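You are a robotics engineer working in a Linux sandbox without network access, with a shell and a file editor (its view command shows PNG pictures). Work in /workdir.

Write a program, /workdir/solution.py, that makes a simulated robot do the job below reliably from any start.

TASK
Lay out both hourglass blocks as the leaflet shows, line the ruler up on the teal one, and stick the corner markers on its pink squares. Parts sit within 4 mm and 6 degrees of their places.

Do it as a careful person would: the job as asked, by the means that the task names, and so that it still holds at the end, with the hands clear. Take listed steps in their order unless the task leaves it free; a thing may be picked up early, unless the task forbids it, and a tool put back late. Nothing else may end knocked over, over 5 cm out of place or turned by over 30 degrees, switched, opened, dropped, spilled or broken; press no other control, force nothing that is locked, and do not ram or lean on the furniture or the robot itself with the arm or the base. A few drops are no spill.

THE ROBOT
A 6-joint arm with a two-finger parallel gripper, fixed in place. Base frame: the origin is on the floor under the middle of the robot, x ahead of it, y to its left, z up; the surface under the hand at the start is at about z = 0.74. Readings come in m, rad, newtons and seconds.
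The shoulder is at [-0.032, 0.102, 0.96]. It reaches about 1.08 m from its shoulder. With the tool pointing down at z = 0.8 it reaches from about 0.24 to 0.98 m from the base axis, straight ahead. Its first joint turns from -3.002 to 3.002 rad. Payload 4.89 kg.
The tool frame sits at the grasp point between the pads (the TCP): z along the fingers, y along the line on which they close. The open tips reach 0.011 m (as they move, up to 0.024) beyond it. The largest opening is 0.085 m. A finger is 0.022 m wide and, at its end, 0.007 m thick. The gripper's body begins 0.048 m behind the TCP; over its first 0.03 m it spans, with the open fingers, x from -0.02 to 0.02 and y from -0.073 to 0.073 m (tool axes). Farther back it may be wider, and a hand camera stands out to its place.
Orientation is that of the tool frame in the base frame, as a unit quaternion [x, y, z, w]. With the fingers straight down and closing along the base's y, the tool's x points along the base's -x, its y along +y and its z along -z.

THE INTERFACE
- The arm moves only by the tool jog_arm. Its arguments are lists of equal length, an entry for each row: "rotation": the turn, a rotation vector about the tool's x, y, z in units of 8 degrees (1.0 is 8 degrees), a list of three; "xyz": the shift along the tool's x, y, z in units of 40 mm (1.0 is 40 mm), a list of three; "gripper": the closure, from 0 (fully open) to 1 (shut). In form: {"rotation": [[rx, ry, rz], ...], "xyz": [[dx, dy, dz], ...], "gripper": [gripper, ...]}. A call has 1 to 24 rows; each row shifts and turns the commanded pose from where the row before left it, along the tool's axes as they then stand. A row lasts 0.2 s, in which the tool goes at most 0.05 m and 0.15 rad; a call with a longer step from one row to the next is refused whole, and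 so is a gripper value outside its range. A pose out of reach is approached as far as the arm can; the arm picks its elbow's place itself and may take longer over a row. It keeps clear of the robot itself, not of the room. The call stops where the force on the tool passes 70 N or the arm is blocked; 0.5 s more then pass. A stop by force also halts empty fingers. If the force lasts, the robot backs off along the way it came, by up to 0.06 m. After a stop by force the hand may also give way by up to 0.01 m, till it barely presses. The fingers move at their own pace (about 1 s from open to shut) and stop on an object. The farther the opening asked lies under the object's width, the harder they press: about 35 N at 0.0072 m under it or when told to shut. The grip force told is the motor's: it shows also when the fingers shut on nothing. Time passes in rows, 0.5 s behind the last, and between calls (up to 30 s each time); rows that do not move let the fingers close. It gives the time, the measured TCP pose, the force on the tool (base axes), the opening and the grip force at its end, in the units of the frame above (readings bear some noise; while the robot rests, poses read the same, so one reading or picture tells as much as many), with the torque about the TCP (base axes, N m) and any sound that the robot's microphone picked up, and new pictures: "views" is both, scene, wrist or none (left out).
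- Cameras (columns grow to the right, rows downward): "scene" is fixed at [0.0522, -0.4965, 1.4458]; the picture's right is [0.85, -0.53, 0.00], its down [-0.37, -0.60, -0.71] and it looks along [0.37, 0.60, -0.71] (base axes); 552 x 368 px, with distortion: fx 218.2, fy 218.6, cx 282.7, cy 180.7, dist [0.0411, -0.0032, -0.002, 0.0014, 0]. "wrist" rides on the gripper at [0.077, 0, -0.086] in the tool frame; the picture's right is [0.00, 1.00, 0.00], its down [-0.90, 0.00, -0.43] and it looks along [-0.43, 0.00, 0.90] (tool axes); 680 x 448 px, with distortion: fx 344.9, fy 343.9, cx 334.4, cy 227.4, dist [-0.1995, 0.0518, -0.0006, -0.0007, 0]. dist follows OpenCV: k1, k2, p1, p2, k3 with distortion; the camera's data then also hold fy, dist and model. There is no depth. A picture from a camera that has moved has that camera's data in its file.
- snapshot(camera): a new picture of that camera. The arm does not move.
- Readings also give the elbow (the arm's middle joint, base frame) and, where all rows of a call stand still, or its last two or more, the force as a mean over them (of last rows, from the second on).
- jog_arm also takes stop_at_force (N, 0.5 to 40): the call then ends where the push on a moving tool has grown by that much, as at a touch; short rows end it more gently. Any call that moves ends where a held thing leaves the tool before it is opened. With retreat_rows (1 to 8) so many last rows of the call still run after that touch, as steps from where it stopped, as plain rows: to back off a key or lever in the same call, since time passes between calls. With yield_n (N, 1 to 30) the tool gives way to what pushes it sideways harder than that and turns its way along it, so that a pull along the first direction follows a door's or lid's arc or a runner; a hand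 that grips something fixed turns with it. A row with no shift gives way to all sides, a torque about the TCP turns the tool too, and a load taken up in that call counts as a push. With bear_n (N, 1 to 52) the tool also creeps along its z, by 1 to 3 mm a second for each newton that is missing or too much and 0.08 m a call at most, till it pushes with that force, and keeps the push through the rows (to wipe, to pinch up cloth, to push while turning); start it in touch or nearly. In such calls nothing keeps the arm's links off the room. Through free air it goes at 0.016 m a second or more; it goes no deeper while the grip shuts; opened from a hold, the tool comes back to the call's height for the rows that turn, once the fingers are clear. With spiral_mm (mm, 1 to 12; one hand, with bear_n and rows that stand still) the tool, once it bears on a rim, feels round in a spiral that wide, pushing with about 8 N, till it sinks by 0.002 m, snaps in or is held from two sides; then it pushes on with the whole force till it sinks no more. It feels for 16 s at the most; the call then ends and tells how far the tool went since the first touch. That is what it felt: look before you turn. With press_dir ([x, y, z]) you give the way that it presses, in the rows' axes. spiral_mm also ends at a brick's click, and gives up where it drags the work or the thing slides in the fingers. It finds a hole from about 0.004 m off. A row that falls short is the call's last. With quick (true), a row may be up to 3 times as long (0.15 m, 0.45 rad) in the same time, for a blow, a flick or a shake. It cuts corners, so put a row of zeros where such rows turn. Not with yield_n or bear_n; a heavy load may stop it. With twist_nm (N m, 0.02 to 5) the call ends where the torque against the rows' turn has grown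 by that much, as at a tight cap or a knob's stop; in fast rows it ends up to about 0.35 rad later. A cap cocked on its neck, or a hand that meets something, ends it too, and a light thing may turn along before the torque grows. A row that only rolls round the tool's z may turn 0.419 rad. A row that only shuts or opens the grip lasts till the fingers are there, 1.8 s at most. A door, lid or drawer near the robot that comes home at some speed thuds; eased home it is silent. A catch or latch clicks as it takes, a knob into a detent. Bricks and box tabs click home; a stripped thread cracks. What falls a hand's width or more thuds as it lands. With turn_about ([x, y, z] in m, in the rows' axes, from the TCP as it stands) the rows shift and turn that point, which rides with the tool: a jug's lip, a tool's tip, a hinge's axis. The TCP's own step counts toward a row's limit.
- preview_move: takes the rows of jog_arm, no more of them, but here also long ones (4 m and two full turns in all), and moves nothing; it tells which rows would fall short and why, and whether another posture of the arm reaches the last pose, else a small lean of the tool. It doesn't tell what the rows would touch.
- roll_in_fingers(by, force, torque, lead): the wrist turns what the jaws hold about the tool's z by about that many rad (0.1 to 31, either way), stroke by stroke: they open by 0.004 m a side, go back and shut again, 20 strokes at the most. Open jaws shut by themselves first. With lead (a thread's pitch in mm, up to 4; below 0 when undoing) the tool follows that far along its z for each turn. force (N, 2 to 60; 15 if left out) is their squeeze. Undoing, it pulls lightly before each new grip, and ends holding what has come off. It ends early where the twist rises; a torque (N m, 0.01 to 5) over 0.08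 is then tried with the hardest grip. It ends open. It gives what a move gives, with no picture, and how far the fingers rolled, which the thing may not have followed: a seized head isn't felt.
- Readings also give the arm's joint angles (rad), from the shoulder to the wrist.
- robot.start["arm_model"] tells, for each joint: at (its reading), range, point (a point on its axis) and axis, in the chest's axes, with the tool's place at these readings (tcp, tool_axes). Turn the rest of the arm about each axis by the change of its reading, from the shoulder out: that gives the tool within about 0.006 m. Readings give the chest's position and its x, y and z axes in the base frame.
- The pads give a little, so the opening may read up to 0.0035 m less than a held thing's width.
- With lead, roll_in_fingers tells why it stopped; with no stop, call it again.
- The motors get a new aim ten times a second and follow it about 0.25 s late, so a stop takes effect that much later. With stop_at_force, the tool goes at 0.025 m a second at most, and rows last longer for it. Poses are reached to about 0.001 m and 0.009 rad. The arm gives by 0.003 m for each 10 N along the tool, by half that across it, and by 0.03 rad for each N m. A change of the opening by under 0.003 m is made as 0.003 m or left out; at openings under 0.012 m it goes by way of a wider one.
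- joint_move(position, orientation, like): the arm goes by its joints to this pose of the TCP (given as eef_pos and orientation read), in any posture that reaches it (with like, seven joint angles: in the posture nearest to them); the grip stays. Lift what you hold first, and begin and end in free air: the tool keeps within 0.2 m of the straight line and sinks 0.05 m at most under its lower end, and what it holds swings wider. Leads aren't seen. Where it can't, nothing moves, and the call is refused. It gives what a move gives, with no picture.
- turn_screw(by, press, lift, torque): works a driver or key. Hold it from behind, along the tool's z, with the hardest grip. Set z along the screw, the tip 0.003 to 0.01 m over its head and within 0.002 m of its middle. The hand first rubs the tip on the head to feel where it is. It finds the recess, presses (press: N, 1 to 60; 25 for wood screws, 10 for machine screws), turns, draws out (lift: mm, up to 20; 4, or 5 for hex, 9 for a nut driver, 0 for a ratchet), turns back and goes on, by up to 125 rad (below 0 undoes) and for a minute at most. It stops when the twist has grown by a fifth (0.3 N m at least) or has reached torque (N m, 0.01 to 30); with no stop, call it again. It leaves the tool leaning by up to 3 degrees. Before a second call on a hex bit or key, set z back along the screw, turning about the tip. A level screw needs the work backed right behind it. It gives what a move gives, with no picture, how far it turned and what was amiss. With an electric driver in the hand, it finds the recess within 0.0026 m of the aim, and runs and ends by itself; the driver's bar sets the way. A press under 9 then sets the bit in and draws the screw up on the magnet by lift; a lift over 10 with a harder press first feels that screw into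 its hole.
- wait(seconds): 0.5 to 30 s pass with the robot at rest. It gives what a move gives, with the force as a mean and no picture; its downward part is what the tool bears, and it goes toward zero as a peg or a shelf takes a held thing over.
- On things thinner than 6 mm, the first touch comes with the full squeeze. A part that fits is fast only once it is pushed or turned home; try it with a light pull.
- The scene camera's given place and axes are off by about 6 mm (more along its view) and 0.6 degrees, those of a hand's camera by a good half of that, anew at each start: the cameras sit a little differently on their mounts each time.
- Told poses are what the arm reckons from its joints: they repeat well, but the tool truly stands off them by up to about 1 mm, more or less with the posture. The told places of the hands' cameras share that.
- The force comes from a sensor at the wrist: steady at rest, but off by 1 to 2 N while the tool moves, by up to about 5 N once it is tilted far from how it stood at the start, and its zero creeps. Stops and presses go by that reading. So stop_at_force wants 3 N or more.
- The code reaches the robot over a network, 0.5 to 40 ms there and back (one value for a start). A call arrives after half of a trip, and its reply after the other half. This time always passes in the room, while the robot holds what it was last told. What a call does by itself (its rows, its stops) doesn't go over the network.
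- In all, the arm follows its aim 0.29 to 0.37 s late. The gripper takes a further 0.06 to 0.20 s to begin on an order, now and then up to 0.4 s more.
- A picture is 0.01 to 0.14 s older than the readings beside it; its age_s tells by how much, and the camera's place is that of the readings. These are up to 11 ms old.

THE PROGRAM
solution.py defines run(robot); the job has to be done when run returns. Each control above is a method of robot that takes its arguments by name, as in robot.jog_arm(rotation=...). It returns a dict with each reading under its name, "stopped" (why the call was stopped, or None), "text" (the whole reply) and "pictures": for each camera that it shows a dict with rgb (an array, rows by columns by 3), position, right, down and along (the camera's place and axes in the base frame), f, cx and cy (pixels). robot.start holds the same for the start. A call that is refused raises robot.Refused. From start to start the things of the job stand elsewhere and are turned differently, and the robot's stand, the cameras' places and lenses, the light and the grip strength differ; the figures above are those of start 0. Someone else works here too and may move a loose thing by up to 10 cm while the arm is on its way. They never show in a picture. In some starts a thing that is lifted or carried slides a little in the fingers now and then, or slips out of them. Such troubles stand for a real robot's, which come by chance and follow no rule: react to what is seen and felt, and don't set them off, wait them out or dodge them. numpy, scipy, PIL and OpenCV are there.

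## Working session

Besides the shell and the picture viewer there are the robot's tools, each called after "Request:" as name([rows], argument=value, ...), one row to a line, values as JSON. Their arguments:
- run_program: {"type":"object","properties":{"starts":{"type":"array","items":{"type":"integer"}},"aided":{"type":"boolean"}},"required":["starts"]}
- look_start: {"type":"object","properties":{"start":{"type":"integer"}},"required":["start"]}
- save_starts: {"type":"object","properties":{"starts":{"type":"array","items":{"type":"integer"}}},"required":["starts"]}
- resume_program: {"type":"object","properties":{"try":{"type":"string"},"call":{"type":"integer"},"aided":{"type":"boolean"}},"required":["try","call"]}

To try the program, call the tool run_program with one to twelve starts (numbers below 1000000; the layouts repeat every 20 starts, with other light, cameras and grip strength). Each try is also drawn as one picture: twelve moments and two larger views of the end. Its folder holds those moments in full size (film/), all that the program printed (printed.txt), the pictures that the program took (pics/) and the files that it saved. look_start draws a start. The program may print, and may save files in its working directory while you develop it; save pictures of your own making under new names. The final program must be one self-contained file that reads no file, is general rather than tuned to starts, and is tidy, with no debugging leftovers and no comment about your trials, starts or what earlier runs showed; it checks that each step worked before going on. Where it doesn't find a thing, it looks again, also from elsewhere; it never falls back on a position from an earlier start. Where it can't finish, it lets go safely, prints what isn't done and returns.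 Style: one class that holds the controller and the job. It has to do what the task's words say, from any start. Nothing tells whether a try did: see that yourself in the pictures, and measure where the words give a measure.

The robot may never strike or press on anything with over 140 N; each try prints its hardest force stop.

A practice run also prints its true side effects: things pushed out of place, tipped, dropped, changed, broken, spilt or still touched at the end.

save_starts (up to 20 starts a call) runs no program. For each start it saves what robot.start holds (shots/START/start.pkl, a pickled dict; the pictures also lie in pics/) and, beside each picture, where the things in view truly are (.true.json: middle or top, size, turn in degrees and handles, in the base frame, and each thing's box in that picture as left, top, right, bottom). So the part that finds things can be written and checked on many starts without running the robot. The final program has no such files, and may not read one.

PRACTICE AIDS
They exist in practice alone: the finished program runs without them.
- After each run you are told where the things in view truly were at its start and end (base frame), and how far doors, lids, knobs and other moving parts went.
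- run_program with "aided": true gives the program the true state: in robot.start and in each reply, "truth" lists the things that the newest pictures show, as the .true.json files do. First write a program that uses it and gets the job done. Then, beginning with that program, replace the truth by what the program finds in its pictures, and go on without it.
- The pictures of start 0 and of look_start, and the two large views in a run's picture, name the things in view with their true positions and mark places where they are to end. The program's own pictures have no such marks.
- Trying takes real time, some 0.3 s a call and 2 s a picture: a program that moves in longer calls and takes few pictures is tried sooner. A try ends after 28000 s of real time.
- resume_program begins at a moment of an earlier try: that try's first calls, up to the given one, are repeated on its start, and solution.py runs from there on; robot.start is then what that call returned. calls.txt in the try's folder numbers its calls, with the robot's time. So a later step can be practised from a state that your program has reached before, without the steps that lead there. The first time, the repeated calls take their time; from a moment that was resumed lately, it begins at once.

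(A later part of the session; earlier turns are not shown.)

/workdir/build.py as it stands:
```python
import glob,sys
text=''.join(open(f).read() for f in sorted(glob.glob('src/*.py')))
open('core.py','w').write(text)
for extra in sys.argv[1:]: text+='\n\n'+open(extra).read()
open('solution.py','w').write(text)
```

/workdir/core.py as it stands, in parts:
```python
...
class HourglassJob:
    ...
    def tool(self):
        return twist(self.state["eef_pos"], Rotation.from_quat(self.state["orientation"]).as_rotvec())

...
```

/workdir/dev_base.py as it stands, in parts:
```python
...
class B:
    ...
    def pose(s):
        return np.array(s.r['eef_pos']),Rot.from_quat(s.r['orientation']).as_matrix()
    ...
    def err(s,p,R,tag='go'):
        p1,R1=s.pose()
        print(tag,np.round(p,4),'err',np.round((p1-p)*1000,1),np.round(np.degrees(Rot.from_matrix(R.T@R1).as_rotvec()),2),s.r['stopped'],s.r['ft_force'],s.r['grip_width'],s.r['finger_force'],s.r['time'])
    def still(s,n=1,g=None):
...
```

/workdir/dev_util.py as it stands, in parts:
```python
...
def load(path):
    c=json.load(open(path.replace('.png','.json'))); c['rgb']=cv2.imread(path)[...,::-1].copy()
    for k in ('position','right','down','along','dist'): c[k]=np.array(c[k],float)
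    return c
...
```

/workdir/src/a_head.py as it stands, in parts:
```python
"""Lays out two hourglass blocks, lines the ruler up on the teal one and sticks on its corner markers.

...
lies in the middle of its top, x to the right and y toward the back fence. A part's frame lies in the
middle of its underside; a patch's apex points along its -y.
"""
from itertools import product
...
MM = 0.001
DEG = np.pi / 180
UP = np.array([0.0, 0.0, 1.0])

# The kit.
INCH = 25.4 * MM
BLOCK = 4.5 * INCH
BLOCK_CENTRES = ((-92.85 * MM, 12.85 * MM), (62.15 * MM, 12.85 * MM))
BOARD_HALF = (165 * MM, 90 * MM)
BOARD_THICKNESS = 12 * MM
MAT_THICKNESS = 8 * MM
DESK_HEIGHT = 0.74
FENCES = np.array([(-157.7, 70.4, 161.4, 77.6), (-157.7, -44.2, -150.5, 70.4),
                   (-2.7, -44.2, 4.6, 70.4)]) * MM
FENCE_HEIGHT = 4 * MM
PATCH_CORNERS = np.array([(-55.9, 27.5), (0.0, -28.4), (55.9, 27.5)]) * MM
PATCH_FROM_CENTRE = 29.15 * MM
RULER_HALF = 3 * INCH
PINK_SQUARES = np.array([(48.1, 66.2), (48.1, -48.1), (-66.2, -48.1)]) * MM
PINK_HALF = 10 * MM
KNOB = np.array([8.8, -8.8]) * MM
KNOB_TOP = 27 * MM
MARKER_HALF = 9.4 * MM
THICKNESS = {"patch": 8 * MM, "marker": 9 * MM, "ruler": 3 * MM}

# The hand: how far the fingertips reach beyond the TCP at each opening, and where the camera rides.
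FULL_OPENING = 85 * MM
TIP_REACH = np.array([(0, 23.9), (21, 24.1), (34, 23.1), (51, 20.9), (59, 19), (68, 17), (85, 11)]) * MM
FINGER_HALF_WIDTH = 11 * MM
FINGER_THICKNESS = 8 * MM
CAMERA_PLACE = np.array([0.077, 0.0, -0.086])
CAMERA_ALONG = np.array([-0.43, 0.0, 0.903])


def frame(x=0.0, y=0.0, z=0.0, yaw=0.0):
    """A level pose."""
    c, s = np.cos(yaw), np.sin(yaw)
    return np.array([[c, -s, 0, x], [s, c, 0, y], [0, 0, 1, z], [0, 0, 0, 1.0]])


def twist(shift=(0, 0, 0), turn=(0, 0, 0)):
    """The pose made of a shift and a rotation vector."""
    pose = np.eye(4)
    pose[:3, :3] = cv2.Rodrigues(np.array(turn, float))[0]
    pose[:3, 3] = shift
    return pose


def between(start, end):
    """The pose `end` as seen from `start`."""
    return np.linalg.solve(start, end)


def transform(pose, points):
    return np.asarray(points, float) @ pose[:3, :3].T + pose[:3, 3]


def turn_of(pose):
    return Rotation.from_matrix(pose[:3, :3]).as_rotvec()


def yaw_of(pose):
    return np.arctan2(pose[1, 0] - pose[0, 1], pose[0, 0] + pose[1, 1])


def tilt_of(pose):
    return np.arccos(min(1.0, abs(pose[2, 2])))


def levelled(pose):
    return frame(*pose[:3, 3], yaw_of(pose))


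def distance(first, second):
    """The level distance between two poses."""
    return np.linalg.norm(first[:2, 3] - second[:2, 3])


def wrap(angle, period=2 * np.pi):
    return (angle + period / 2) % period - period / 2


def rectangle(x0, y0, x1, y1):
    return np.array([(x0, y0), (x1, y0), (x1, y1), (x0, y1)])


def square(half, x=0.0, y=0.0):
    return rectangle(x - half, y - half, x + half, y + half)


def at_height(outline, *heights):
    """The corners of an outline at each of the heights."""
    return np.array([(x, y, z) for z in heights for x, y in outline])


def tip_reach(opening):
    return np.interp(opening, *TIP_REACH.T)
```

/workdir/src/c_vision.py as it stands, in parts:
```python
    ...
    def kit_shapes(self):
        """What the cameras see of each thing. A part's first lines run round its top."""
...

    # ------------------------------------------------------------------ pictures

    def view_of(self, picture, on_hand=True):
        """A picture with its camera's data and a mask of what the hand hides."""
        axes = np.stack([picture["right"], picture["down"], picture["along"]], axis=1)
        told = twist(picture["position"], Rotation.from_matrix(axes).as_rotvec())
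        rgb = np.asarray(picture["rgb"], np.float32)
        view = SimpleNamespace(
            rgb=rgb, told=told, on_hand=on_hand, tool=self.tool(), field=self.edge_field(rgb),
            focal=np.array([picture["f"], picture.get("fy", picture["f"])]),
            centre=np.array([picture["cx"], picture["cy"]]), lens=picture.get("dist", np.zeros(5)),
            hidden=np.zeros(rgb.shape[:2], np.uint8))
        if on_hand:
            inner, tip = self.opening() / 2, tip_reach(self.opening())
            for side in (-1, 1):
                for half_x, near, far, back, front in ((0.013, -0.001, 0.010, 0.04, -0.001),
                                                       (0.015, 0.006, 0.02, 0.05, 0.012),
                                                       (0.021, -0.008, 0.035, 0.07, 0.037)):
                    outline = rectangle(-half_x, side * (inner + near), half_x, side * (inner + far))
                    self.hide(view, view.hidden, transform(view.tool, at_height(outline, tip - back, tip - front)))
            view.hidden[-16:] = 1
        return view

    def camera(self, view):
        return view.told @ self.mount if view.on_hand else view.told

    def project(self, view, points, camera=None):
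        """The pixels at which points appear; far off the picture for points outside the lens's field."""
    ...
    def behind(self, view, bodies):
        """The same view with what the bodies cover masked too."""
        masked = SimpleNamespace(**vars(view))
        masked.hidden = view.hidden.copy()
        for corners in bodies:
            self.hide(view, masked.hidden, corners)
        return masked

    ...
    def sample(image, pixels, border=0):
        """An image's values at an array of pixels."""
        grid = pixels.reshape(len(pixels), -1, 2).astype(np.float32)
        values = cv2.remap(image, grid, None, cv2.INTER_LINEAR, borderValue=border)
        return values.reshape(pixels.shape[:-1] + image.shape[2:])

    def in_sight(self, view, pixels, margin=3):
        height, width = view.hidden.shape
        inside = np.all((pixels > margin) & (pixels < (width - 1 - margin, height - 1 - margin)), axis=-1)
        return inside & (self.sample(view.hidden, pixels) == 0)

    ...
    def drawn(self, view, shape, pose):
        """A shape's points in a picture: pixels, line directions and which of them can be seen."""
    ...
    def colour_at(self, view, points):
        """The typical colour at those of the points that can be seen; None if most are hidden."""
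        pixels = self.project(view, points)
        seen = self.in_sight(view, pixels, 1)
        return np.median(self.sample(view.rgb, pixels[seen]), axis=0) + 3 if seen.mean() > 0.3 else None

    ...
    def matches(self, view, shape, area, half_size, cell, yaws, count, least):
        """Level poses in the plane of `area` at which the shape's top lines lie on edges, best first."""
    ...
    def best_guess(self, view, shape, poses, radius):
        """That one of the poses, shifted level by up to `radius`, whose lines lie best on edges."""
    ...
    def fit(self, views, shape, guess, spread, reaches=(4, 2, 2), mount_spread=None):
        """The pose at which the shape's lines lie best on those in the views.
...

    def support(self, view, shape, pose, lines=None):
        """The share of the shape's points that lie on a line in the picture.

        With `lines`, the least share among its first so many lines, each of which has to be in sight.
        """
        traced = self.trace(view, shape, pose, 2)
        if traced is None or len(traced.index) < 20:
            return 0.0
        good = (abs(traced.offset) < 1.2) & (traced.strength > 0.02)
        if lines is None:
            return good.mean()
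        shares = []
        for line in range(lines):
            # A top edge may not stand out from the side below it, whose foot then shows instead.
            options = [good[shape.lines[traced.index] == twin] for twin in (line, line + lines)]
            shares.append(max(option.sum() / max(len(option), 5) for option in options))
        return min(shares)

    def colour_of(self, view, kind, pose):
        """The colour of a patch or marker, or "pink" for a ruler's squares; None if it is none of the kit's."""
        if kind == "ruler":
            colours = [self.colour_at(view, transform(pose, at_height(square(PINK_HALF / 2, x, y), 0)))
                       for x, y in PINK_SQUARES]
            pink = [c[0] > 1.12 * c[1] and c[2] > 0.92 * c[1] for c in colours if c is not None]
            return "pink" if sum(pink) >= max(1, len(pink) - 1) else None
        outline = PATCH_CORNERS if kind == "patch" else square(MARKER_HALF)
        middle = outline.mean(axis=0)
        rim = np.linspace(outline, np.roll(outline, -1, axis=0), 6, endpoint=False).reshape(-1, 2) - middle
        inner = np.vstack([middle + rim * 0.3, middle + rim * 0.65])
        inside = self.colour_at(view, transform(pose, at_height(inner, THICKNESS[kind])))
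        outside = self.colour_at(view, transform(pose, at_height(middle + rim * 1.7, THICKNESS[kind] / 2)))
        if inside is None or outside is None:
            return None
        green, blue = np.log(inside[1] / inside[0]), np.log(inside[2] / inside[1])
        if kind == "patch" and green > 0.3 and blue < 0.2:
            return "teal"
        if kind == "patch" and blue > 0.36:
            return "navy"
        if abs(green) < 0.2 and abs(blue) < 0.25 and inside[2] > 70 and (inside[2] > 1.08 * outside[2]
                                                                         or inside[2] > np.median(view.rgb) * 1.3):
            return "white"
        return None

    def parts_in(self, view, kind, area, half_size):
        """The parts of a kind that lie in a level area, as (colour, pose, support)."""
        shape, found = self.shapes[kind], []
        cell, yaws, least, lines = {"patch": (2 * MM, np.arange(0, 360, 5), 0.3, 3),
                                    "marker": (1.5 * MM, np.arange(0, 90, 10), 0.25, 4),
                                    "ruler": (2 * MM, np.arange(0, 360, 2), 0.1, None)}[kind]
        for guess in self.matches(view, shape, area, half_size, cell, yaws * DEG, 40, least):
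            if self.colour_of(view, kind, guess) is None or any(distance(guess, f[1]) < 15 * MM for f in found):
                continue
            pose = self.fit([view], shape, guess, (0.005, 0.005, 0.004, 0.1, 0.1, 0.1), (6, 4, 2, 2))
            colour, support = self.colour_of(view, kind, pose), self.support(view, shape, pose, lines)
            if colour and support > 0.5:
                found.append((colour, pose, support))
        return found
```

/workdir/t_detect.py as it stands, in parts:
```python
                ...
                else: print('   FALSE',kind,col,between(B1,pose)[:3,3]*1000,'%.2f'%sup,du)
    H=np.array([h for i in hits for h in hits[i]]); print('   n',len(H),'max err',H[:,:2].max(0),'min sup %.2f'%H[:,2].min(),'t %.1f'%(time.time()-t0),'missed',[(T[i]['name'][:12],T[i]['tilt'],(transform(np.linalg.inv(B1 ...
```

View /workdir/tmp/a.png

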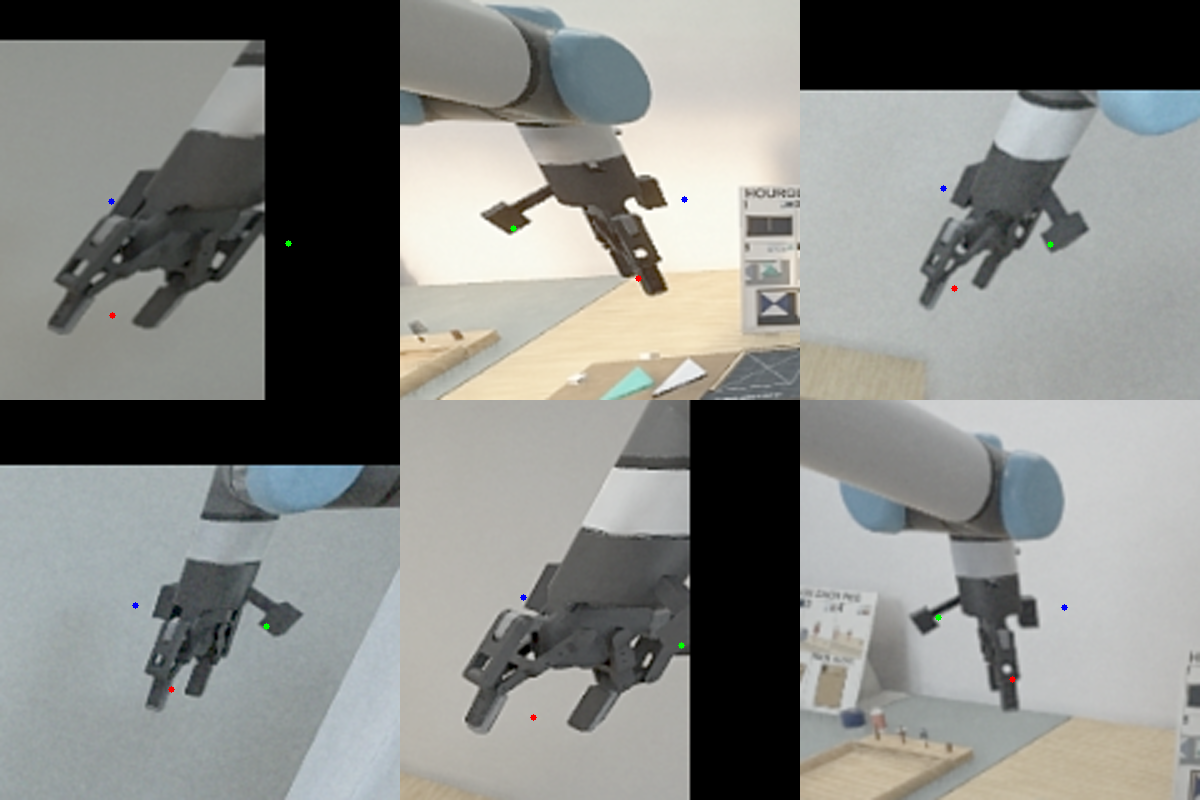

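```bash
cd /workdir
python3 - <<'E'
import re
h=open('src/a_head.py').read()
h=h.replace('''UP = np.array([0.0, 0.0, 1.0])
''','''UP = np.array([0.0, 0.0, 1.0])
HAND_TO_TOOL = np.diag([-1.0, 1.0, -1.0, 1.0])
''')
h=h.replace('''CAMERA_PLACE = np.array([0.077, 0.0, -0.086])
CAMERA_ALONG = np.array([-0.43, 0.0, 0.903])
''','''CAMERA_PLACE = np.array([-0.077, 0.0, 0.086])
CAMERA_ALONG = np.array([0.43, 0.0, -0.903])
''')
h=h.replace('''middle of its underside; a patch's apex points along its -y.
''','''middle of its underside; a patch's apex points along its -y. The hand's frame is the tool's, turned
upright: z points away from the fingers and x away from the camera.
''')
open('src/a_head.py','w').write(h)
v=open('src/c_vision.py').read()
v=v.replace("tool=self.tool(), ","hand=self.hand(), ")
v=v.replace("transform(view.tool, at_height(outline, tip - back, tip - front))","transform(view.hand, at_height(outline, back - tip, front - tip))")
open('src/c_vision.py','w').write(v)
E
cat > src/b_init.py <<'E'
class HourglassJob:
    """The controller and the job."""

    def __init__(self, robot):
        self.robot = robot
        self.state = robot.start
        self.aim = self.hand()
        self.asked_opening = FULL_OPENING
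        self.mount = np.eye(4)
        self.shapes = self.kit_shapes()
        self.base_axis = np.add(self.state["chest position"], robot.start["arm_model"]["point"][0])[:2]
        x, y = self.aim[:2, 3] - self.base_axis
        self.arm_offset = np.hypot(x, y) * np.sin(np.arctan2(y, x) - self.state["joint angles"][0])

    # ------------------------------------------------------------------ the arm

    def hand(self):
        turn = Rotation.from_quat(self.state["orientation"]).as_rotvec()
        return twist(self.state["eef_pos"], turn) @ HAND_TO_TOOL

    def opening(self):
        return self.state["grip_width"]

    def arm_heading(self, place):
        """The direction in which the arm stretches when the hand is over a place."""
        x, y = place[:2] - self.base_axis
        return np.arctan2(y, x) - np.arcsin(np.clip(self.arm_offset / np.hypot(x, y), -1, 1))

    def wrist_turn(self, hand):
        return wrap(yaw_of(hand) - self.arm_heading(hand[:3, 3]))

    def route(self, start, goal, step):
        """Hand poses along a straight line that bends round the arm's base and never overturns the wrist."""
        ends = np.array([start[:3, 3], goal[:3, 3]])
        nearest = min(0.32, *np.linalg.norm(ends[:, :2] - self.base_axis, axis=1))
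        turns = [self.wrist_turn(start), self.wrist_turn(goal)]
        leans = np.array([turn_of(between(levelled(pose), pose)) for pose in (start, goal)])

        def pose_at(share):
            place = ends[0] + share * (ends[1] - ends[0])
            outward = place[:2] - self.base_axis
            place[:2] = self.base_axis + outward * max(1.0, nearest / np.linalg.norm(outward))
            yaw = self.arm_heading(place) + turns[0] + share * (turns[1] - turns[0])
            return frame(*place, yaw) @ twist(turn=leans[0] + share * (leans[1] - leans[0]))

        count = 1
        while True:
            poses = [pose_at(share) for share in np.linspace(0, 1, count + 1)]
            steps = [between(a, b) for a, b in zip(poses, poses[1:])]
            excess = max(max(np.linalg.norm(s[:3, 3]) / step, np.linalg.norm(turn_of(s)) / 0.13) for s in steps)
            if excess <= 1:
                return poses[1:]
            count = int(np.ceil(count * excess))

    def rows(self, poses):
        """The arguments of jog_arm that lead from each pose to the next."""
        steps = [between(a @ HAND_TO_TOOL, b @ HAND_TO_TOOL) for a, b in zip(poses, poses[1:])]
        return {"xyz": [(s[:3, 3] / 0.04).tolist() for s in steps],
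                "rotation": [(turn_of(s) / (8 * DEG)).tolist() for s in steps],
                "gripper": [float(np.clip(1 - self.asked_opening / FULL_OPENING, 0, 1))] * len(steps)}

    def follow(self, poses, **options):
        """Moves the hand through the poses; tells whether it went all the way."""
        for first in range(0, len(poses), 24):
            leg = poses[first:first + 24]
            self.state = self.robot.jog_arm(**self.rows([self.aim, *leg]), **options)
            self.aim = leg[-1]
            if self.state["stopped"] or np.linalg.norm(between(self.aim, self.hand())[:3, 3]) > 10 * MM:
                self.aim = self.hand()
                return False
        return True

    def move(self, goal, step=0.04, **options):
        return self.follow(self.route(self.aim, goal, step) + [goal], **options)

    def move_exactly(self, goal, step=0.04):
        """Moves, then takes out what the joints' stickiness has left over."""
        if not self.move(goal, step):
            return False
        for _ in range(3):
            error = between(goal, self.hand())
            if np.linalg.norm(error[:3, 3]) < 0.7 * MM and np.linalg.norm(turn_of(error)) < 0.6 * DEG:
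                break
            self.aim = self.hand()
            self.move(goal)
        return True

    def set_opening(self, opening):
        self.asked_opening = min(opening, FULL_OPENING)
        self.follow([self.aim])

    def travel(self, goal, height):
        """Goes to a pose by way of a height at which the fingers clear everything."""
        if distance(self.aim, goal) < 0.02 and abs(wrap(yaw_of(goal) - yaw_of(self.aim))) < 10 * DEG:
            return self.move(goal)
        stops = [self.aim, *(frame(z=max(0.0, height - pose[2, 3])) @ pose for pose in (self.aim, goal)), goal]
        poses = [pose for a, b in zip(stops, stops[1:]) if not np.allclose(a, b) for pose in self.route(a, b, 0.04)]
        return self.follow(poses + [goal])

    @staticmethod
    def looking_at(place, yaw, gap, pitch=0.0, roll=0.0):
        """The hand's pose from which the camera sees a place, `gap` away, clear of the fingers."""
        hand = frame(yaw=yaw) @ twist(turn=(0, pitch, 0)) @ twist(turn=(roll, 0, 0))
        sight = transform(twist(turn=(0, 10 * DEG, 0)), CAMERA_ALONG)
        return twist(place - transform(hand, CAMERA_PLACE + gap * sight)) @ hand

    def look(self):
        return self.view_of(self.robot.snapshot(camera="wrist")["pictures"]["wrist"])

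E
cat > exp1.py <<'E'
import pickle
np.set_printoptions(suppress=True,precision=1,linewidth=170)
BS=(0.01,0.01,0.01,0.002,0.002,0.05)
class X(HourglassJob):
    def look(s):
        r=s.robot.snapshot(camera='wrist'); s.truth=r['truth']; return s.view_of(r['pictures']['wrist'])
    def say(s,t):
        e=between(s.aim,s.hand()); print(t,'| %.1f'%s.state['time'],s.state['stopped'],'err',e[:3,3]*1000,'F',s.state['ft_force'],'w',s.opening(),s.state['finger_force'],'z %.4f'%s.hand()[2,3])
    def pr(s,t,p): print(t,p[:3,3]*1000,turn_of(between(levelled(p),p))[:2]/DEG,'yaw %.1f'%(yaw_of(p)/DEG))
    def board_now(s,v,bodies=()):
        v=s.behind(v,bodies)
        b=s.fit([v],s.shapes['board'],s.B,(0.01,0.01,0,0,0,0.05),(6,4,2,2))
        if s.support(v,s.shapes['board'],b)<0.6:
            print('board moved')
            t=[t for t in s.truth if 'layout' in t['name']][0]
            b=s.fit([v],s.shapes['board'],frame(*t['centre'][:2],s.B[2,3],t['yaw']*DEG),(0.01,0.01,0,0,0,0.05),(6,4,2,2))
        s.pr('  board d (sup %.2f)'%s.support(v,s.shapes['board'],b),between(s.B,b)); s.B=b
    def calib(s):
        T=s.robot.start['truth']; b=[t for t in T if 'layout' in t['name']][0]; B=frame(*b['centre'][:2],0.76,b['yaw']*DEG); y=yaw_of(B)+np.pi/2
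        V=[]
        for dy,p,r,d in [(0,0,0,0.36),(0,-15,0,0.26),(0,10,20,0.24),(80,10,0,0.24),(-80,10,0,0.24),(0,10,-20,0.24)]:
            s.travel(s.looking_at(B[:3,3],y+dy*DEG,d,p*DEG,r*DEG),1.08 if not V else 0.85); V.append(s.look())
        s.B=levelled(s.fit(V,s.shapes['board'],B,BS,(16,10,6,4,2,2),(0.004,)*3+(0.01,)*3)); s.pr('board',s.B); s.pr('mount',s.mount)
    def pick(s,name,k,kind,width,tip,off=(0,0),dyaw=0,prefer=None):
        t=[t for t in s.robot.start['truth'] if name in t['name']][k]
        for _ in range(3):
            P=frame(*t['centre'][:2],t['foot_top_z'][0],t['yaw']*DEG)
            s.asked_opening=width+0.018
            s.travel(s.looking_at(P[:3,3],s.arm_heading(P[:3,3]),0.2,10*DEG),0.86); va=s.look()
            t=min([q for q in s.truth if name in q['name']],key=lambda q:np.linalg.norm(np.subtract(q['centre'],t['centre'])))
            P=frame(*t['centre'][:2],t['foot_top_z'][0],t['yaw']*DEG)
            P=s.fit([va],s.shapes[kind],P,(0.005,0.005,0.002,0.05,0.05,0.1),(6,4,2,2)); s.pr('A',P)
            n=4 if kind=='marker' else 2
            a=min([dyaw+i*2*np.pi/n for i in range(n)],key=lambda a:abs(s.wrist_turn(P@frame(yaw=a)))) if prefer is None else prefer
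            G=levelled(P)@frame(*off,tip+tip_reach(width),a)
            s.travel(frame(z=0.02)@G,0.84); vb=s.look(); sup=s.support(vb,s.shapes[kind],s.fit([vb],s.shapes[kind],P,(0.002,0.002,0.001,0.02,0.02,0.02)))
            print('support B',sup)
            if sup>0.6: break
        P=s.fit([va,vb],s.shapes[kind],P,(0.005,0.005,0.005,0.1,0.1,0.1)); s.pr('AB',P)
        G=levelled(P)@frame(*off,tip+tip_reach(width),a)
        s.move(G,0.004,stop_at_force=6); s.say('down')
        s.set_opening(width-0.005); s.say('closed'); s.follow([s.aim]*2); s.say('closed')
        I0=between(s.hand(),P)
        s.move(frame(z=0.04)@s.aim,0.015); s.say('lifted'); v=s.look()
        I=between(s.hand(),s.fit([v],s.shapes[kind],s.hand()@I0,(0.005,0.005,0.003,0.05,0.1,0.05),(8,4,2,2))); s.pr('in hand exp',I0); s.pr('in hand',I)
        return I
    def slot(s,b,k): return frame(*BLOCK_CENTRES[b],0,k*np.pi/2)@frame(y=PATCH_FROM_CENTRE)
    def inspect(s,b,guesses):
        c=transform(s.B,[*BLOCK_CENTRES[b],0])
        s.asked_opening=0
        s.travel(s.looking_at(c,yaw_of(s.B)+np.pi/2,0.19,12*DEG),0.83); v=s.look()
        s.board_now(v,[transform(s.B,at_height(square(0.065,*c_),0,0.008)) for c_ in BLOCK_CENTRES[:b+1]])
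        out=[]
        for (k,g) in guesses:
            p=s.best_guess(v,s.shapes['patch'],[s.B@g@frame(yaw=a*DEG) for a in range(-12,13,2)],0.015)
            p=s.fit([v],s.shapes['patch'],p,(0.005,0.005,0,0,0,0.1)); e=between(s.B@frame(*s.slot(b,k)[:2,3]),p)
            print('  slot',k,'off',e[:2,3]*1000,'yaw %.1f'%(wrap(yaw_of(between(s.B@s.slot(b,k),p)))/DEG),'sup %.2f'%s.support(v,s.shapes['patch'],p,3)); out.append((k,between(s.B,p)))
        return out
    def place(s,I,goal,kind,width,lift=0.0005):
        s.travel(frame(z=0.025)@s.B@goal@np.linalg.inv(I),0.83); v=s.look()
        I=between(s.hand(),s.fit([v],s.shapes[kind],s.hand()@I,(0.005,0.005,0.003,0.05,0.1,0.05),(8,4,2,2))); s.pr('in hand',I)
        s.board_now(v,[transform(s.hand()@I,at_height(PATCH_CORNERS*1.1,0,0.008))] if kind=='patch' else [])
        s.move_exactly(frame(z=0.006)@s.B@goal@np.linalg.inv(I),0.01); s.say('above')
        s.move(frame(z=lift)@s.B@goal@np.linalg.inv(I),0.002,stop_at_force=4); s.say('set')
        s.set_opening(width+0.004); s.say('open'); s.move(frame(z=0.025)@s.aim,0.01)
    def drag(s,P,D,force,opening):
        s.asked_opening=opening
        G=s.B@P@frame(0,0.009,0.008+tip_reach(opening),np.pi/2)
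        if abs(s.wrist_turn(G))>np.pi/2: G=G@frame(yaw=np.pi)
        s.travel(frame(z=0.005)@G,0.83); s.move(frame(z=-0.003)@G,0.002,stop_at_force=3); s.say('touch')
        goal=s.aim@between(G,s.B@D@np.linalg.inv(s.B)@G); h0=s.hand()
        s.follow([s.aim]*3+s.route(s.aim,goal,0.001)+[goal],bear_n=force); s.say('dragged'); s.pr('  hand moved',between(h0,s.hand()))
        s.aim=s.hand(); s.move(frame(z=0.02)@s.aim,0.01); s.say('up')
def run(robot):
    s=X(robot); s.calib()
    h=s.aim
    for goal in (frame(1.2,0.1,0.79),frame(0.2,0.1,0.79),frame(0.3,0.2,0.79,0.5),frame(0.6,0.1,0.9,np.pi)):
        r=robot.preview_move(**s.rows([h,*s.route(h,goal,0.1)[-23:]])); print({k:v for k,v in r.items()})
    I=s.pick('navy',1,'patch',0.055,0.0035)
    goal=frame(0.012,-0.012)@s.slot(0,1)
    s.place(I,goal,'patch',0.055)
    g=s.inspect(0,[(1,goal)])
    for force,op,D in ((3,0.02,frame(-0.006,0)),(6,0.0,frame(0,0.006)),(4,0.025,g[0][1]@frame(yaw=5*DEG)@np.linalg.inv(g[0][1]))):
        print('DRAG',force,op); s.drag(g[0][1],D,force,op); g=s.inspect(0,g)
E
python3 build.py exp1.py
```

```text
(no output)
```

Request:
run_program(starts=[0], aided=true)

```text
start 0: the program ran to its end; ended at 81 s after 51 calls; force stops 0; side effects: none; picture: runs/006_start0/film.png
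truly, at the start (base frame, m): gridded layout board middle [0.573, 0.322, 0.756], turned -45.0 degrees; white triangle patch middle [0.43, 0.494, 0.752], turned 45.0 degrees; navy triangle patch middle [0.169, 0.478, 0.752], turned 117.0 degrees; white triangle patch middle [0.731, -0.08, 0.752], turned 57.0 degrees; navy triangle patch middle [0.395, 0.21, 0.752], turned -69.0 degrees; teal triangle patch middle [0.364, 0.56, 0.752], turned 45.0 degrees; white triangle patch middle [0.653, 0.038, 0.752], turned -152.0 degrees; teal triangle patch middle [0.31, 0.36, 0.752], turned 104.0 degrees; white triangle patch middle [0.506, 0.134, 0.752], turned -108.0 degrees; knobbed square ruler middle [0.834, 0.111, 0.761], turned 76.0 degrees; white corner marker middle [0.35, 0.462, 0.752], turned 117.0 degrees; white corner marker middle [0.377, 0.658, 0.752], turned -144.0 degrees; white corner marker middle [0.28, 0.632, 0.749], turned -45.0 degrees; brown project board middle [0.535, 0.283, 0.744], turned -45.0 degrees; hourglass blocks leaflet middle [0.735, 0.512, 0.873], turned -45.0 degrees
truly, at the end (base frame, m): gridded layout board middle [0.574, 0.322, 0.756], turned -45.0 degrees; white triangle patch middle [0.43, 0.494, 0.752], turned 45.0 degrees; navy triangle patch middle [0.169, 0.478, 0.752], turned 117.0 degrees; white triangle patch middle [0.731, -0.08, 0.752], turned 57.0 degrees; navy triangle patch middle [0.497, 0.409, 0.764], turned 45.0 degrees; teal triangle patch middle [0.364, 0.56, 0.752], turned 45.0 degrees; white triangle patch middle [0.653, 0.038, 0.752], turned -152.0 degrees; teal triangle patch middle [0.31, 0.36, 0.752], turned 104.0 degrees; white triangle patch middle [0.506, 0.134, 0.752], turned -108.0 degrees;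 knobbed square ruler middle [0.834, 0.111, 0.761], turned 76.0 degrees; white corner marker middle [0.35, 0.462, 0.752], turned 117.0 degrees; brown project board middle [0.535, 0.283, 0.744], turned -45.0 degrees; hourglass blocks leaflet middle [0.735, 0.512, 0.873], turned -45.0 degrees
 -69.3
down | 26.7 None err [ 0.2 -0.3  0.7] F [-0.2, 0.2, 0.0] w 0.0731 0.0 z 0.7720
closed | 28.7 None err [ 0.2 -0.3  0.9] F [0.0, 0.0, -0.1] w 0.0552 19.8 z 0.7722
closed | 29.7 None err [ 0.2 -0.3  0.9] F [0.0, 0.0, 0.1] w 0.0552 20.0 z 0.7722
lifted | 31.1 None err [ 0.1 -0.8  0.3] F [0.0, -0.3, -0.8] w 0.0552 19.8 z 0.8116
in hand exp [ -0.3   0.3 -24.3] [1.5 1.1] yaw -0.1
in hand [ -0.1  -0.1 -24.6] [0.9 0.7] yaw -0.2
in hand [ -0.8   0.  -23.5] [0.2 0.4] yaw -0.4
  board d (sup 0.93) [-0.1 -0.8 -0. ] [-0. -0.] yaw 0.0
above | 37.4 None err [-0.4  0.3  0.1] F [0.0, 0.1, -0.3] w 0.0552 20.3 z 0.7896
set | 38.8 None err [-0.4  0.3  0.6] F [-0.1, -0.2, -0.1] w 0.0552 19.5 z 0.7846
open | 40.4 None err [-0.4  0.3  0.6] F [-0.5, 0.0, 0.0] w 0.0591 0.1 z 0.7846
  board d (sup 0.92) [-0.2  0.3 -0. ] [-0. -0.] yaw -0.0
  slot 1 off [ 12.3 -11.4] yaw -0.2 sup 1.00
DRAG 3 0.02
touch | 48.5 stopped in row 6: the force on the tool changed by as much as was asked; the commanded pose now lies on the row's line, as far along as the tool got err [-0.  0.  0.] F [-0.2, -0.2, 0.2] w 0.0199 0.1 z 0.7923
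dragged | 51.3 None err [-0.1 -0.  -0.2] F [1.3, -0.6, 2.4] w 0.0199 0.1 z 0.7921
  hand moved [-6.1 -0.  -0.2] [ 0.1 -0.1] yaw 0.0
up | 52.7 None err [-0.4 -0.1 -1. ] F [-0.6, 0.0, -0.7] w 0.0199 0.0 z 0.8111
  board d (sup 0.93) [-0.1 -0.1 -0. ] [-0. -0.] yaw 0.0
  slot 1 off [  5.9 -11.5] yaw -0.2 sup 0.98
DRAG 6 0.0
touch | 61.4 stopped in row 5: the force on the tool changed by as much as was asked; the commanded pose now lies on the row's line, as far along as the tool got err [-0.  0.  0.] F [0.0, 0.4, -0.2] w 0.0 25.5 z 0.7920
dragged | 64.2 None err [-0.5  0.8  0.1] F [-2.6, -1.9, 6.6] w 0.0 24.9 z 0.7921
  hand moved [-0.5  6.8  0.1] [-0.1 -0.2] yaw -0.0
up | 65.6 None err [ 0.3 -0.4 -3.2] F [0.2, 0.3, 0.0] w 0.0 27.7 z 0.8089
  board d (sup 0.91) [ 0.2  0.2 -0. ] [-0. -0.] yaw -0.0
  slot 1 off [ 5.9 -4.7] yaw -0.1 sup 0.98
DRAG 4 0.025
touch | 74.2 stopped in row 4: the force on the tool changed by as much as was asked; the commanded pose now lies on the row's line, as far along as the tool got err [-0. -0.  0.] F [-0.1, 0.5, 0.2] w 0.0249 0.1 z 0.7921
dragged | 76.0 None err [-0.5  0.7 -0.2] F [-0.2, 1.8, 4.7] w 0.0249 0.0 z 0.7919
  hand moved [-1.1 -0.7 -0.2] [ 0.4 -0.1] yaw 5.2
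up | 77.4 None err [ 0.1 -1.5 -1.3] F [-0.3, 0.0, -0.7] w 0.0249 0.1 z 0.8106
  board d (sup 0.93) [-0.1 -0.2  0. ] [-0. -0.] yaw 0.0
  slot 1 off [ 5.9 -4.7] yaw -0.3 sup 0.98
```

```bash
cd /workdir; cut -c1-420 runs/$(ls runs | tail -1)/printed.txt | head -40
```

```text
board [573.7 321.8 760. ] [ 0. -0.] yaw -45.3
mount [-3.1  1.   1.8] [-0.2  0.2] yaw -0.0
{'stopped': None, 'text': 'would fall short: row 6, 7, 8, 9, 10 (row 6: joint 3 at its end (1 is at the shoulder); short by 0.011 m and 0.017 rad; no clear posture reaches the last pose from here)', 'would fall short': 'row 6, 7, 8, 9, 10 (row 6: joint 3 at its end (1 is at the shoulder); short by 0.011 m and 0.017 rad; no clear posture reaches the last pose from here)', 'truth': [{'name': 'gridded layout board', 'ce
{'stopped': None, 'text': "would fall short: row 20, 21, 22, 23 (row 20: the arm would meet the robot's body; short by 0.02 m and 0.07 rad; no clear posture reaches the last pose from here; it does with the tool turned by [-0.367, 0.367, 0.0] rad about the base axes)", 'would fall short': "row 20, 21, 22, 23 (row 20: the arm would meet the robot's body; short by 0.02 m and 0.07 rad; no clear posture reaches the last 
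{'stopped': None, 'text': 'every row is in reach', 'every row is in reach': '', 'truth': [{'name': 'gridded layout board', 'centre': [0.573, 0.322, 0.756], 'size': [0.33, 0.18, 0.016], 'yaw': -45.0, 'tilt': 0, 'foot_top_z': [0.748, 0.764]}, {'name': 'white triangle patch', 'centre': [0.43, 0.494, 0.752], 'size': [0.11, 0.055, 0.008], 'yaw': 45.0, 'tilt': 0, 'foot_top_z': [0.748, 0.756]}, {'name': 'navy triangle patch
{'stopped': None, 'text': 'every row is in reach', 'every row is in reach': '', 'truth': [{'name': 'gridded layout board', 'centre': [0.573, 0.322, 0.756], 'size': [0.33, 0.18, 0.016], 'yaw': -45.0, 'tilt': 0, 'foot_top_z': [0.748, 0.764]}, {'name': 'white triangle patch', 'centre': [0.43, 0.494, 0.752], 'size': [0.11, 0.055, 0.008], 'yaw': 45.0, 'tilt': 0, 'foot_top_z': [0.748, 0.756]}, {'name': 'navy triangle patch
A [394.8 210.5 748.5] [0.  0.2] yaw -69.5
support B 0.9927007299270073
AB [395.  210.5 747.9] [1.5 0.9] yaw -69.3
down | 26.7 None err [ 0.2 -0.3  0.7] F [-0.2, 0.2, 0.0] w 0.0731 0.0 z 0.7720
closed | 28.7 None err [ 0.2 -0.3  0.9] F [0.0, 0.0, -0.1] w 0.0552 19.8 z 0.7722
closed | 29.7 None err [ 0.2 -0.3  0.9] F [0.0, 0.0, 0.1] w 0.0552 20.0 z 0.7722
lifted | 31.1 None err [ 0.1 -0.8  0.3] F [0.0, -0.3, -0.8] w 0.0552 19.8 z 0.8116
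in hand exp [ -0.3   0.3 -24.3] [1.5 1.1] yaw -0.1
in hand [ -0.1  -0.1 -24.6] [0.9 0.7] yaw -0.2
in hand [ -0.8   0.  -23.5] [0.2 0.4] yaw -0.4
  board d (sup 0.93) [-0.1 -0.8 -0. ] [-0. -0.] yaw 0.0
above | 37.4 None err [-0.4  0.3  0.1] F [0.0, 0.1, -0.3] w 0.0552 20.3 z 0.7896
set | 38.8 None err [-0.4  0.3  0.6] F [-0.1, -0.2, -0.1] w 0.0552 19.5 z 0.7846
open | 40.4 None err [-0.4  0.3  0.6] F [-0.5, 0.0, 0.0] w 0.0591 0.1 z 0.7846
  board d (sup 0.92) [-0.2  0.3 -0. ] [-0. -0.] yaw -0.0
  slot 1 off [ 12.3 -11.4] yaw -0.2 sup 1.00
DRAG 3 0.02
touch | 48.5 stopped in row 6: the force on the tool changed by as much as was asked; the commanded pose now lies on the row's line, as far along as the tool got err [-0.  0.  0.] F [-0.2, -0.2, 0.2] w 0.0199 0.1 z 0.7923
dragged | 51.3 None err [-0.1 -0.  -0.2] F [1.3, -0.6, 2.4] w 0.0199 0.1 z 0.7921
  hand moved [-6.1 -0.  -0.2] [ 0.1 -0.1] yaw 0.0
up | 52.7 None err [-0.4 -0.1 -1. ] F [-0.6, 0.0, -0.7] w 0.0199 0.0 z 0.8111
  board d (sup 0.93) [-0.1 -0.1 -0. ] [-0. -0.] yaw 0.0
  slot 1 off [  5.9 -11.5] yaw -0.2 sup 0.98
DRAG 6 0.0
touch | 61.4 stopped in row 5: the force on the tool changed by as much as was asked; the commanded pose now lies on the row's line, as far along as the tool got err [-0.  0.  0.] F [0.0, 0.4, -0.2] w 0.0 25.5 z 0.7920
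dragged | 64.2 None err [-0.5  0.8  0.1] F [-2.6, -1.9, 6.6] w 0.0 24.9 z 0.7921
  hand moved [-0.5  6.8  0.1] [-0.1 -0.2] yaw -0.0
up | 65.6 None err [ 0.3 -0.4 -3.2] F [0.2, 0.3, 0.0] w 0.0 27.7 z 0.8089
  board d (sup 0.91) [ 0.2  0.2 -0. ] [-0. -0.] yaw -0.0
  slot 1 off [ 5.9 -4.7] yaw -0.1 sup 0.98
DRAG 4 0.025
touch | 74.2 stopped in row 4: the force on the tool changed by as much as was asked; the commanded pose now lies on the row's line, as far along as the tool got err [-0. -0.  0.] F [-0.1, 0.5, 0.2] w 0.0249 0.1 z 0.7921
dragged | 76.0 None err [-0.5  0.7 -0.2] F [-0.2, 1.8, 4.7] w 0.0249 0.0 z 0.7919
  hand moved [-1.1 -0.7 -0.2] [ 0.4 -0.1] yaw 5.2
```

```bash
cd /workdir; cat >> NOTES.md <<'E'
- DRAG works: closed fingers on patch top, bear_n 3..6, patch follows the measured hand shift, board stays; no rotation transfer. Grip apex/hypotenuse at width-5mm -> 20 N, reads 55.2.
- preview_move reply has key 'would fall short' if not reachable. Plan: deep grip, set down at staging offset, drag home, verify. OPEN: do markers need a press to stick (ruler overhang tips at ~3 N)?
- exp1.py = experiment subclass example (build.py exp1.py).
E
python3 - <<'E'
h=open('src/a_head.py').read()
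h=h.replace('''THICKNESS = {"patch": 8 * MM, "marker": 9 * MM, "ruler": 3 * MM}
''','''THICKNESS = {"patch": 8 * MM, "marker": 9 * MM, "ruler": 3 * MM}
OUTLINE = {"patch": PATCH_CORNERS,
           "marker": np.array([(-1, -1), (1, -1), (1, 1), (-1, 1)]) * MARKER_HALF,
           "ruler": np.array([(-1, -1), (1, -1), (1, 1), (-1, 1)]) * RULER_HALF}
GRIP_WIDTH = {"patch": 55 * MM, "marker": 19 * MM, "ruler": 22 * MM}
MAT = np.array([-0.42, -0.21, 0.42, 0.10])

# The leaflet's order: each block's colours, and for each side its outward turn and how far from its
# place a patch is set down so that the fingers have room. From there it is slid home.
BLOCK_COLOURS = (("navy", "white", "navy", "white"), ("white", "teal", "white", "teal"))
SIDES = (("left", 90 * DEG, (13 * MM, -4 * MM)), ("back", 0.0, (18 * MM, -13 * MM)),
         ("right", -90 * DEG, (14 * MM, -12 * MM)), ("front", 180 * DEG, (0.0, -25 * MM)))

# How near its place a part is brought, and how near it has to be in the end.
GOOD = (1.5 * MM, 2 * DEG)
ALLOWED = (3.2 * MM, 4.5 * DEG)
''')
h=h.replace('''CAMERA_ALONG = np.array([0.43, 0.0, -0.903])
''','''CAMERA_ALONG = np.array([0.43, 0.0, -0.903])
WRIST_LIMIT = 162 * DEG
''')
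h=h.replace('''def tip_reach(opening):''','''def overlap(first, second):
    """Whether two convex sets of points overlap, seen from above."""
    hulls = [cv2.convexHull((points[:, :2] / MM).astype(np.float32)) for points in (first, second)]
    return cv2.intersectConvexConvex(*hulls)[0] > 0.5


def tip_reach(opening):''')
open('src/a_head.py','w').write(h)
b=open('src/b_init.py').read()
b=b.replace('''        self.shapes = self.kit_shapes()
''','''        self.shapes = self.kit_shapes()
        self.steps = self.leaflet_steps()
        self.board = None
        self.mat = None
        self.parts = []
        self.held = None
''')
b=b.replace('''    @staticmethod
    def looking_at(''','''    def reachable(self, *goals):
        """Whether the arm can go to each of the poses in turn."""
        poses = [self.aim]
        for goal in goals:
            route = self.route(poses[-1], goal, 0.1)
            poses += route[::-(len(route) // 8 + 1)][::-1]
        try:
            return "would fall short" not in self.robot.preview_move(**self.rows(poses))["text"]
        except self.robot.Refused:
            return False

    def clear_of_leaflet(self, hand):
        """Whether the hand keeps out of the space behind the mat in which the leaflet leans."""
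        corners = np.vstack([at_height(rectangle(-0.02, -0.05, 0.02, 0.05), -0.02),
                             at_height(rectangle(-0.105, -0.025, 0.06, 0.025), 0.075),
                             at_height(rectangle(-0.02, -0.07, 0.02, 0.07), 0.05),
                             at_height(square(0.05), 0.25)])
        x, y, z = transform(between(self.mat, hand), corners).T
        return not np.any((abs(x) < 0.27) & (z < 0.28) & (y > 0.112 + 0.53 * z))

    def travel_height(self):
        return self.board[2, 3] + 0.085

    @staticmethod
    def looking_at(''')
b+='''    def look_at(self, place, yaw, gap):
        """A picture of a place from as nearly straight above as the arm can manage."""
        for pitch in np.array([10, 0, -10, -20, -30]) * DEG:
            pose = self.looking_at(place, yaw, gap, pitch)
            if self.clear_of_leaflet(pose) and self.reachable(pose):
                self.travel(pose, self.travel_height())
                break
        return self.look()

'''
open('src/b_init.py','w').write(b)
v=open('src/c_vision.py').read()
i=v.index('    def colour_of(')
v=v[:i]+'''    def colour_of(self, view, kind, pose):
        """The colour of a patch or marker, or "pink" for a ruler's squares; None if it is none of the kit's."""
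        if kind == "ruler":
            colours = [self.colour_at(view, transform(pose, at_height(square(PINK_HALF / 2, x, y), 0)))
                       for x, y in PINK_SQUARES]
            pink = [c[0] > 1.12 * c[1] and c[2] > 0.92 * c[1] for c in colours if c is not None]
            return "pink" if sum(pink) >= 2 else None
        inside = self.colour_at(view, self.scaled_outline(kind, pose, 0.3, 0.65))
        if inside is None:
            return None
        green, blue = np.log(inside[1] / inside[0]), np.log(inside[2] / inside[1])
        if kind == "patch" and green > 0.3 and blue < 0.2:
            return "teal"
        if kind == "patch" and blue > 0.36:
            return "navy"
        return "white" if abs(green) < 0.2 and abs(blue) < 0.27 and inside[2] > 80 else None

    @staticmethod
    def scaled_outline(kind, pose, *scales):
        """Points on a part's top outline, shrunk or grown about its middle."""
        outline = OUTLINE[kind]
        middle = outline.mean(axis=0)
        rim = np.linspace(outline, np.roll(outline, -1, axis=0), 8, endpoint=False).reshape(-1, 2) - middle
        return transform(pose, at_height(np.vstack([middle + rim * scale for scale in scales]), THICKNESS[kind]))

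    def stands_out(self, view, kind, pose):
        """Whether a part's top is even and unlike what is round it, which printed outlines and letters are not."""
        tones = []
        for scales in ((0.3, 0.6), (1.5 if kind == "patch" else 2.0,)):
            pixels = self.project(view, self.scaled_outline(kind, pose, *scales))
            pixels = pixels[self.in_sight(view, pixels, 1)]
            if len(pixels) < 6:
                return False
            tones.append(np.log(self.sample(view.rgb, pixels) + 20))
        inside, outside = (np.linalg.norm(tone - np.median(tones[0], axis=0), axis=1) for tone in tones)
        return np.mean(outside > 0.15) > 0.6 and np.percentile(inside, 75) < 0.6 * np.median(outside)

    def is_there(self, view, part, pose):
        """Whether the picture shows the part at this pose."""
        return (self.support(view, self.shapes[part.kind], pose, part.kind) > 0.5
                and self.colour_of(view, part.kind, pose) == part.colour)

    def refine(self, views, kind, guess, radius, turn, tilt):
        """A part's pose, looked for up to `radius`, `turn` and `tilt` away from a guess."""
        shape = self.shapes[kind]
        grain = {"patch": 3, "marker": 7.5, "ruler": 1.5}[kind] * DEG
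        tilts = [(0.0, 0.0, 0.0)] + [(angle * np.cos(way), angle * np.sin(way), 0.0)
                                     for angle in np.array([0.5, 1.0] if tilt else []) * tilt
                                     for way in np.arange(0, 360, 30) * DEG]
        middle = twist(UP * THICKNESS[kind] / 2)
        poses = [guess @ middle @ twist(turn=lean) @ frame(yaw=yaw) @ np.linalg.inv(middle)
                 for yaw in np.arange(-int(turn / grain), int(turn / grain) + 1) * grain for lean in tilts]
        pose = self.best_guess(views[0], shape, poses, radius)
        spread = (0.005, 0.005, 0.004 if tilt else 0.001, tilt / 4 + 0.005, tilt / 4 + 0.005, 0.1)
        return self.fit(views, shape, pose, spread, (4, 3, 2, 2))

    def parts_in(self, view, kind, area, half_size):
        """The parts of a kind that lie in a level area, the clearest first."""
        shape, found = self.shapes[kind], []
        cell, yaws, least = {"patch": (2 * MM, np.arange(0, 360, 5), 0.3),
                             "marker": (1.5 * MM, np.arange(0, 90, 10), 0.25),
                             "ruler": (2 * MM, np.arange(0, 360, 2), 0.1)}[kind]
        for guess in self.matches(view, shape, area, half_size, cell, yaws * DEG, 40, least):
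            if self.colour_of(view, kind, guess) is None or any(distance(guess, p.pose) < 15 * MM for p in found):
                continue
            pose = self.fit([view], shape, guess, (0.005, 0.005, 0.004, 0.1, 0.1, 0.1), (6, 4, 2, 2))
            part = SimpleNamespace(kind=kind, colour=self.colour_of(view, kind, pose), pose=pose, step=None,
                                   misses=0, support=self.support(view, shape, pose, kind))
            if part.colour and part.support > 0.5 and (kind == "ruler" or self.stands_out(view, kind, pose)):
                found.append(part)
        return sorted(found, key=lambda part: -part.support)[:1 if kind == "ruler" else None]

'''
v=v.replace('''    def support(self, view, shape, pose, lines=None):
        """The share of the shape's points that lie on a line in the picture.

        With `lines`, the least share among its first so many lines, each of which has to be in sight.
        """''','''    def support(self, view, shape, pose, kind=None):
        """The share of the shape's points that lie on a line in the picture.

        For a patch or marker it is the least share among its sides, each of which has to be in sight.
        """''')
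v=v.replace('''        if lines is None:
            return good.mean()
        shares = []
''','''        if kind not in ("patch", "marker"):
            return good.mean()
        lines, shares = len(OUTLINE[kind]), []
''')
open('src/c_vision.py','w').write(v)
E
cat > src/d_world.py <<'E'
    # ------------------------------------------------------------------ the board

    def board_guesses(self):
        """Where the scene camera sees something dark of the board's size, with its front toward the robot."""
        view = self.view_of(self.robot.start["pictures"]["scene"], on_hand=False)
        area = frame(0.55, 0.0, DESK_HEIGHT + MAT_THICKNESS + BOARD_THICKNESS)
        rim = np.linspace(rectangle(-1, -1, 1, 1), np.roll(rectangle(-1, -1, 1, 1), -1, axis=0), 8)
        rim = rim.reshape(-1, 2) * BOARD_HALF
        guesses = []
        for pose in self.matches(view, self.shapes["rim"], area, (0.4, 0.7), 5 * MM,
                                 np.arange(0, 180, 3) * DEG, 12, 0.25):
            inside, outside = (self.colour_at(view, transform(pose, at_height(rim * scale, 0))) for scale in (0.7, 1.3))
            if inside is not None and outside is not None and inside[0] < 0.7 * outside[0]:
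                facing_away = pose[:2, 1] @ (pose[:2, 3] - self.base_axis) < 0
                guesses.append(pose @ frame(yaw=np.pi * facing_away))
        return guesses[:3]

    def board_in(self, view, area, half_size, yaws, height_spread=0.0):
        """The board's pose in a picture, or None."""
        shape, best, best_support = self.shapes["board"], None, 0.55
        for guess in self.matches(view, shape, area, half_size, 3 * MM, yaws, 4, 0.08):
            pose = self.fit([view], shape, guess, (0.01, 0.01, height_spread, 0, 0, 0.05), (8, 6, 4, 2, 2))
            support = self.support(view, shape, pose)
            if support > best_support and self.drawn(view, shape, pose)[2].sum() > 100:
                best, best_support = pose, support
        return best

    def find_board(self):
        """Looks where the scene camera points to, and failing that round the front of the robot."""
        height = DESK_HEIGHT + MAT_THICKNESS + BOARD_THICKNESS
        sweep = [frame(*self.base_axis, height, bearing) @ frame(x=reach, yaw=-np.pi / 2)
                 for reach in (0.55, 0.7) for bearing in np.array([0, 30, 60, -30]) * DEG]
        for guess in self.board_guesses() + sweep:
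            pose = self.looking_at(guess[:3, 3], yaw_of(guess) + np.pi / 2, 0.46)
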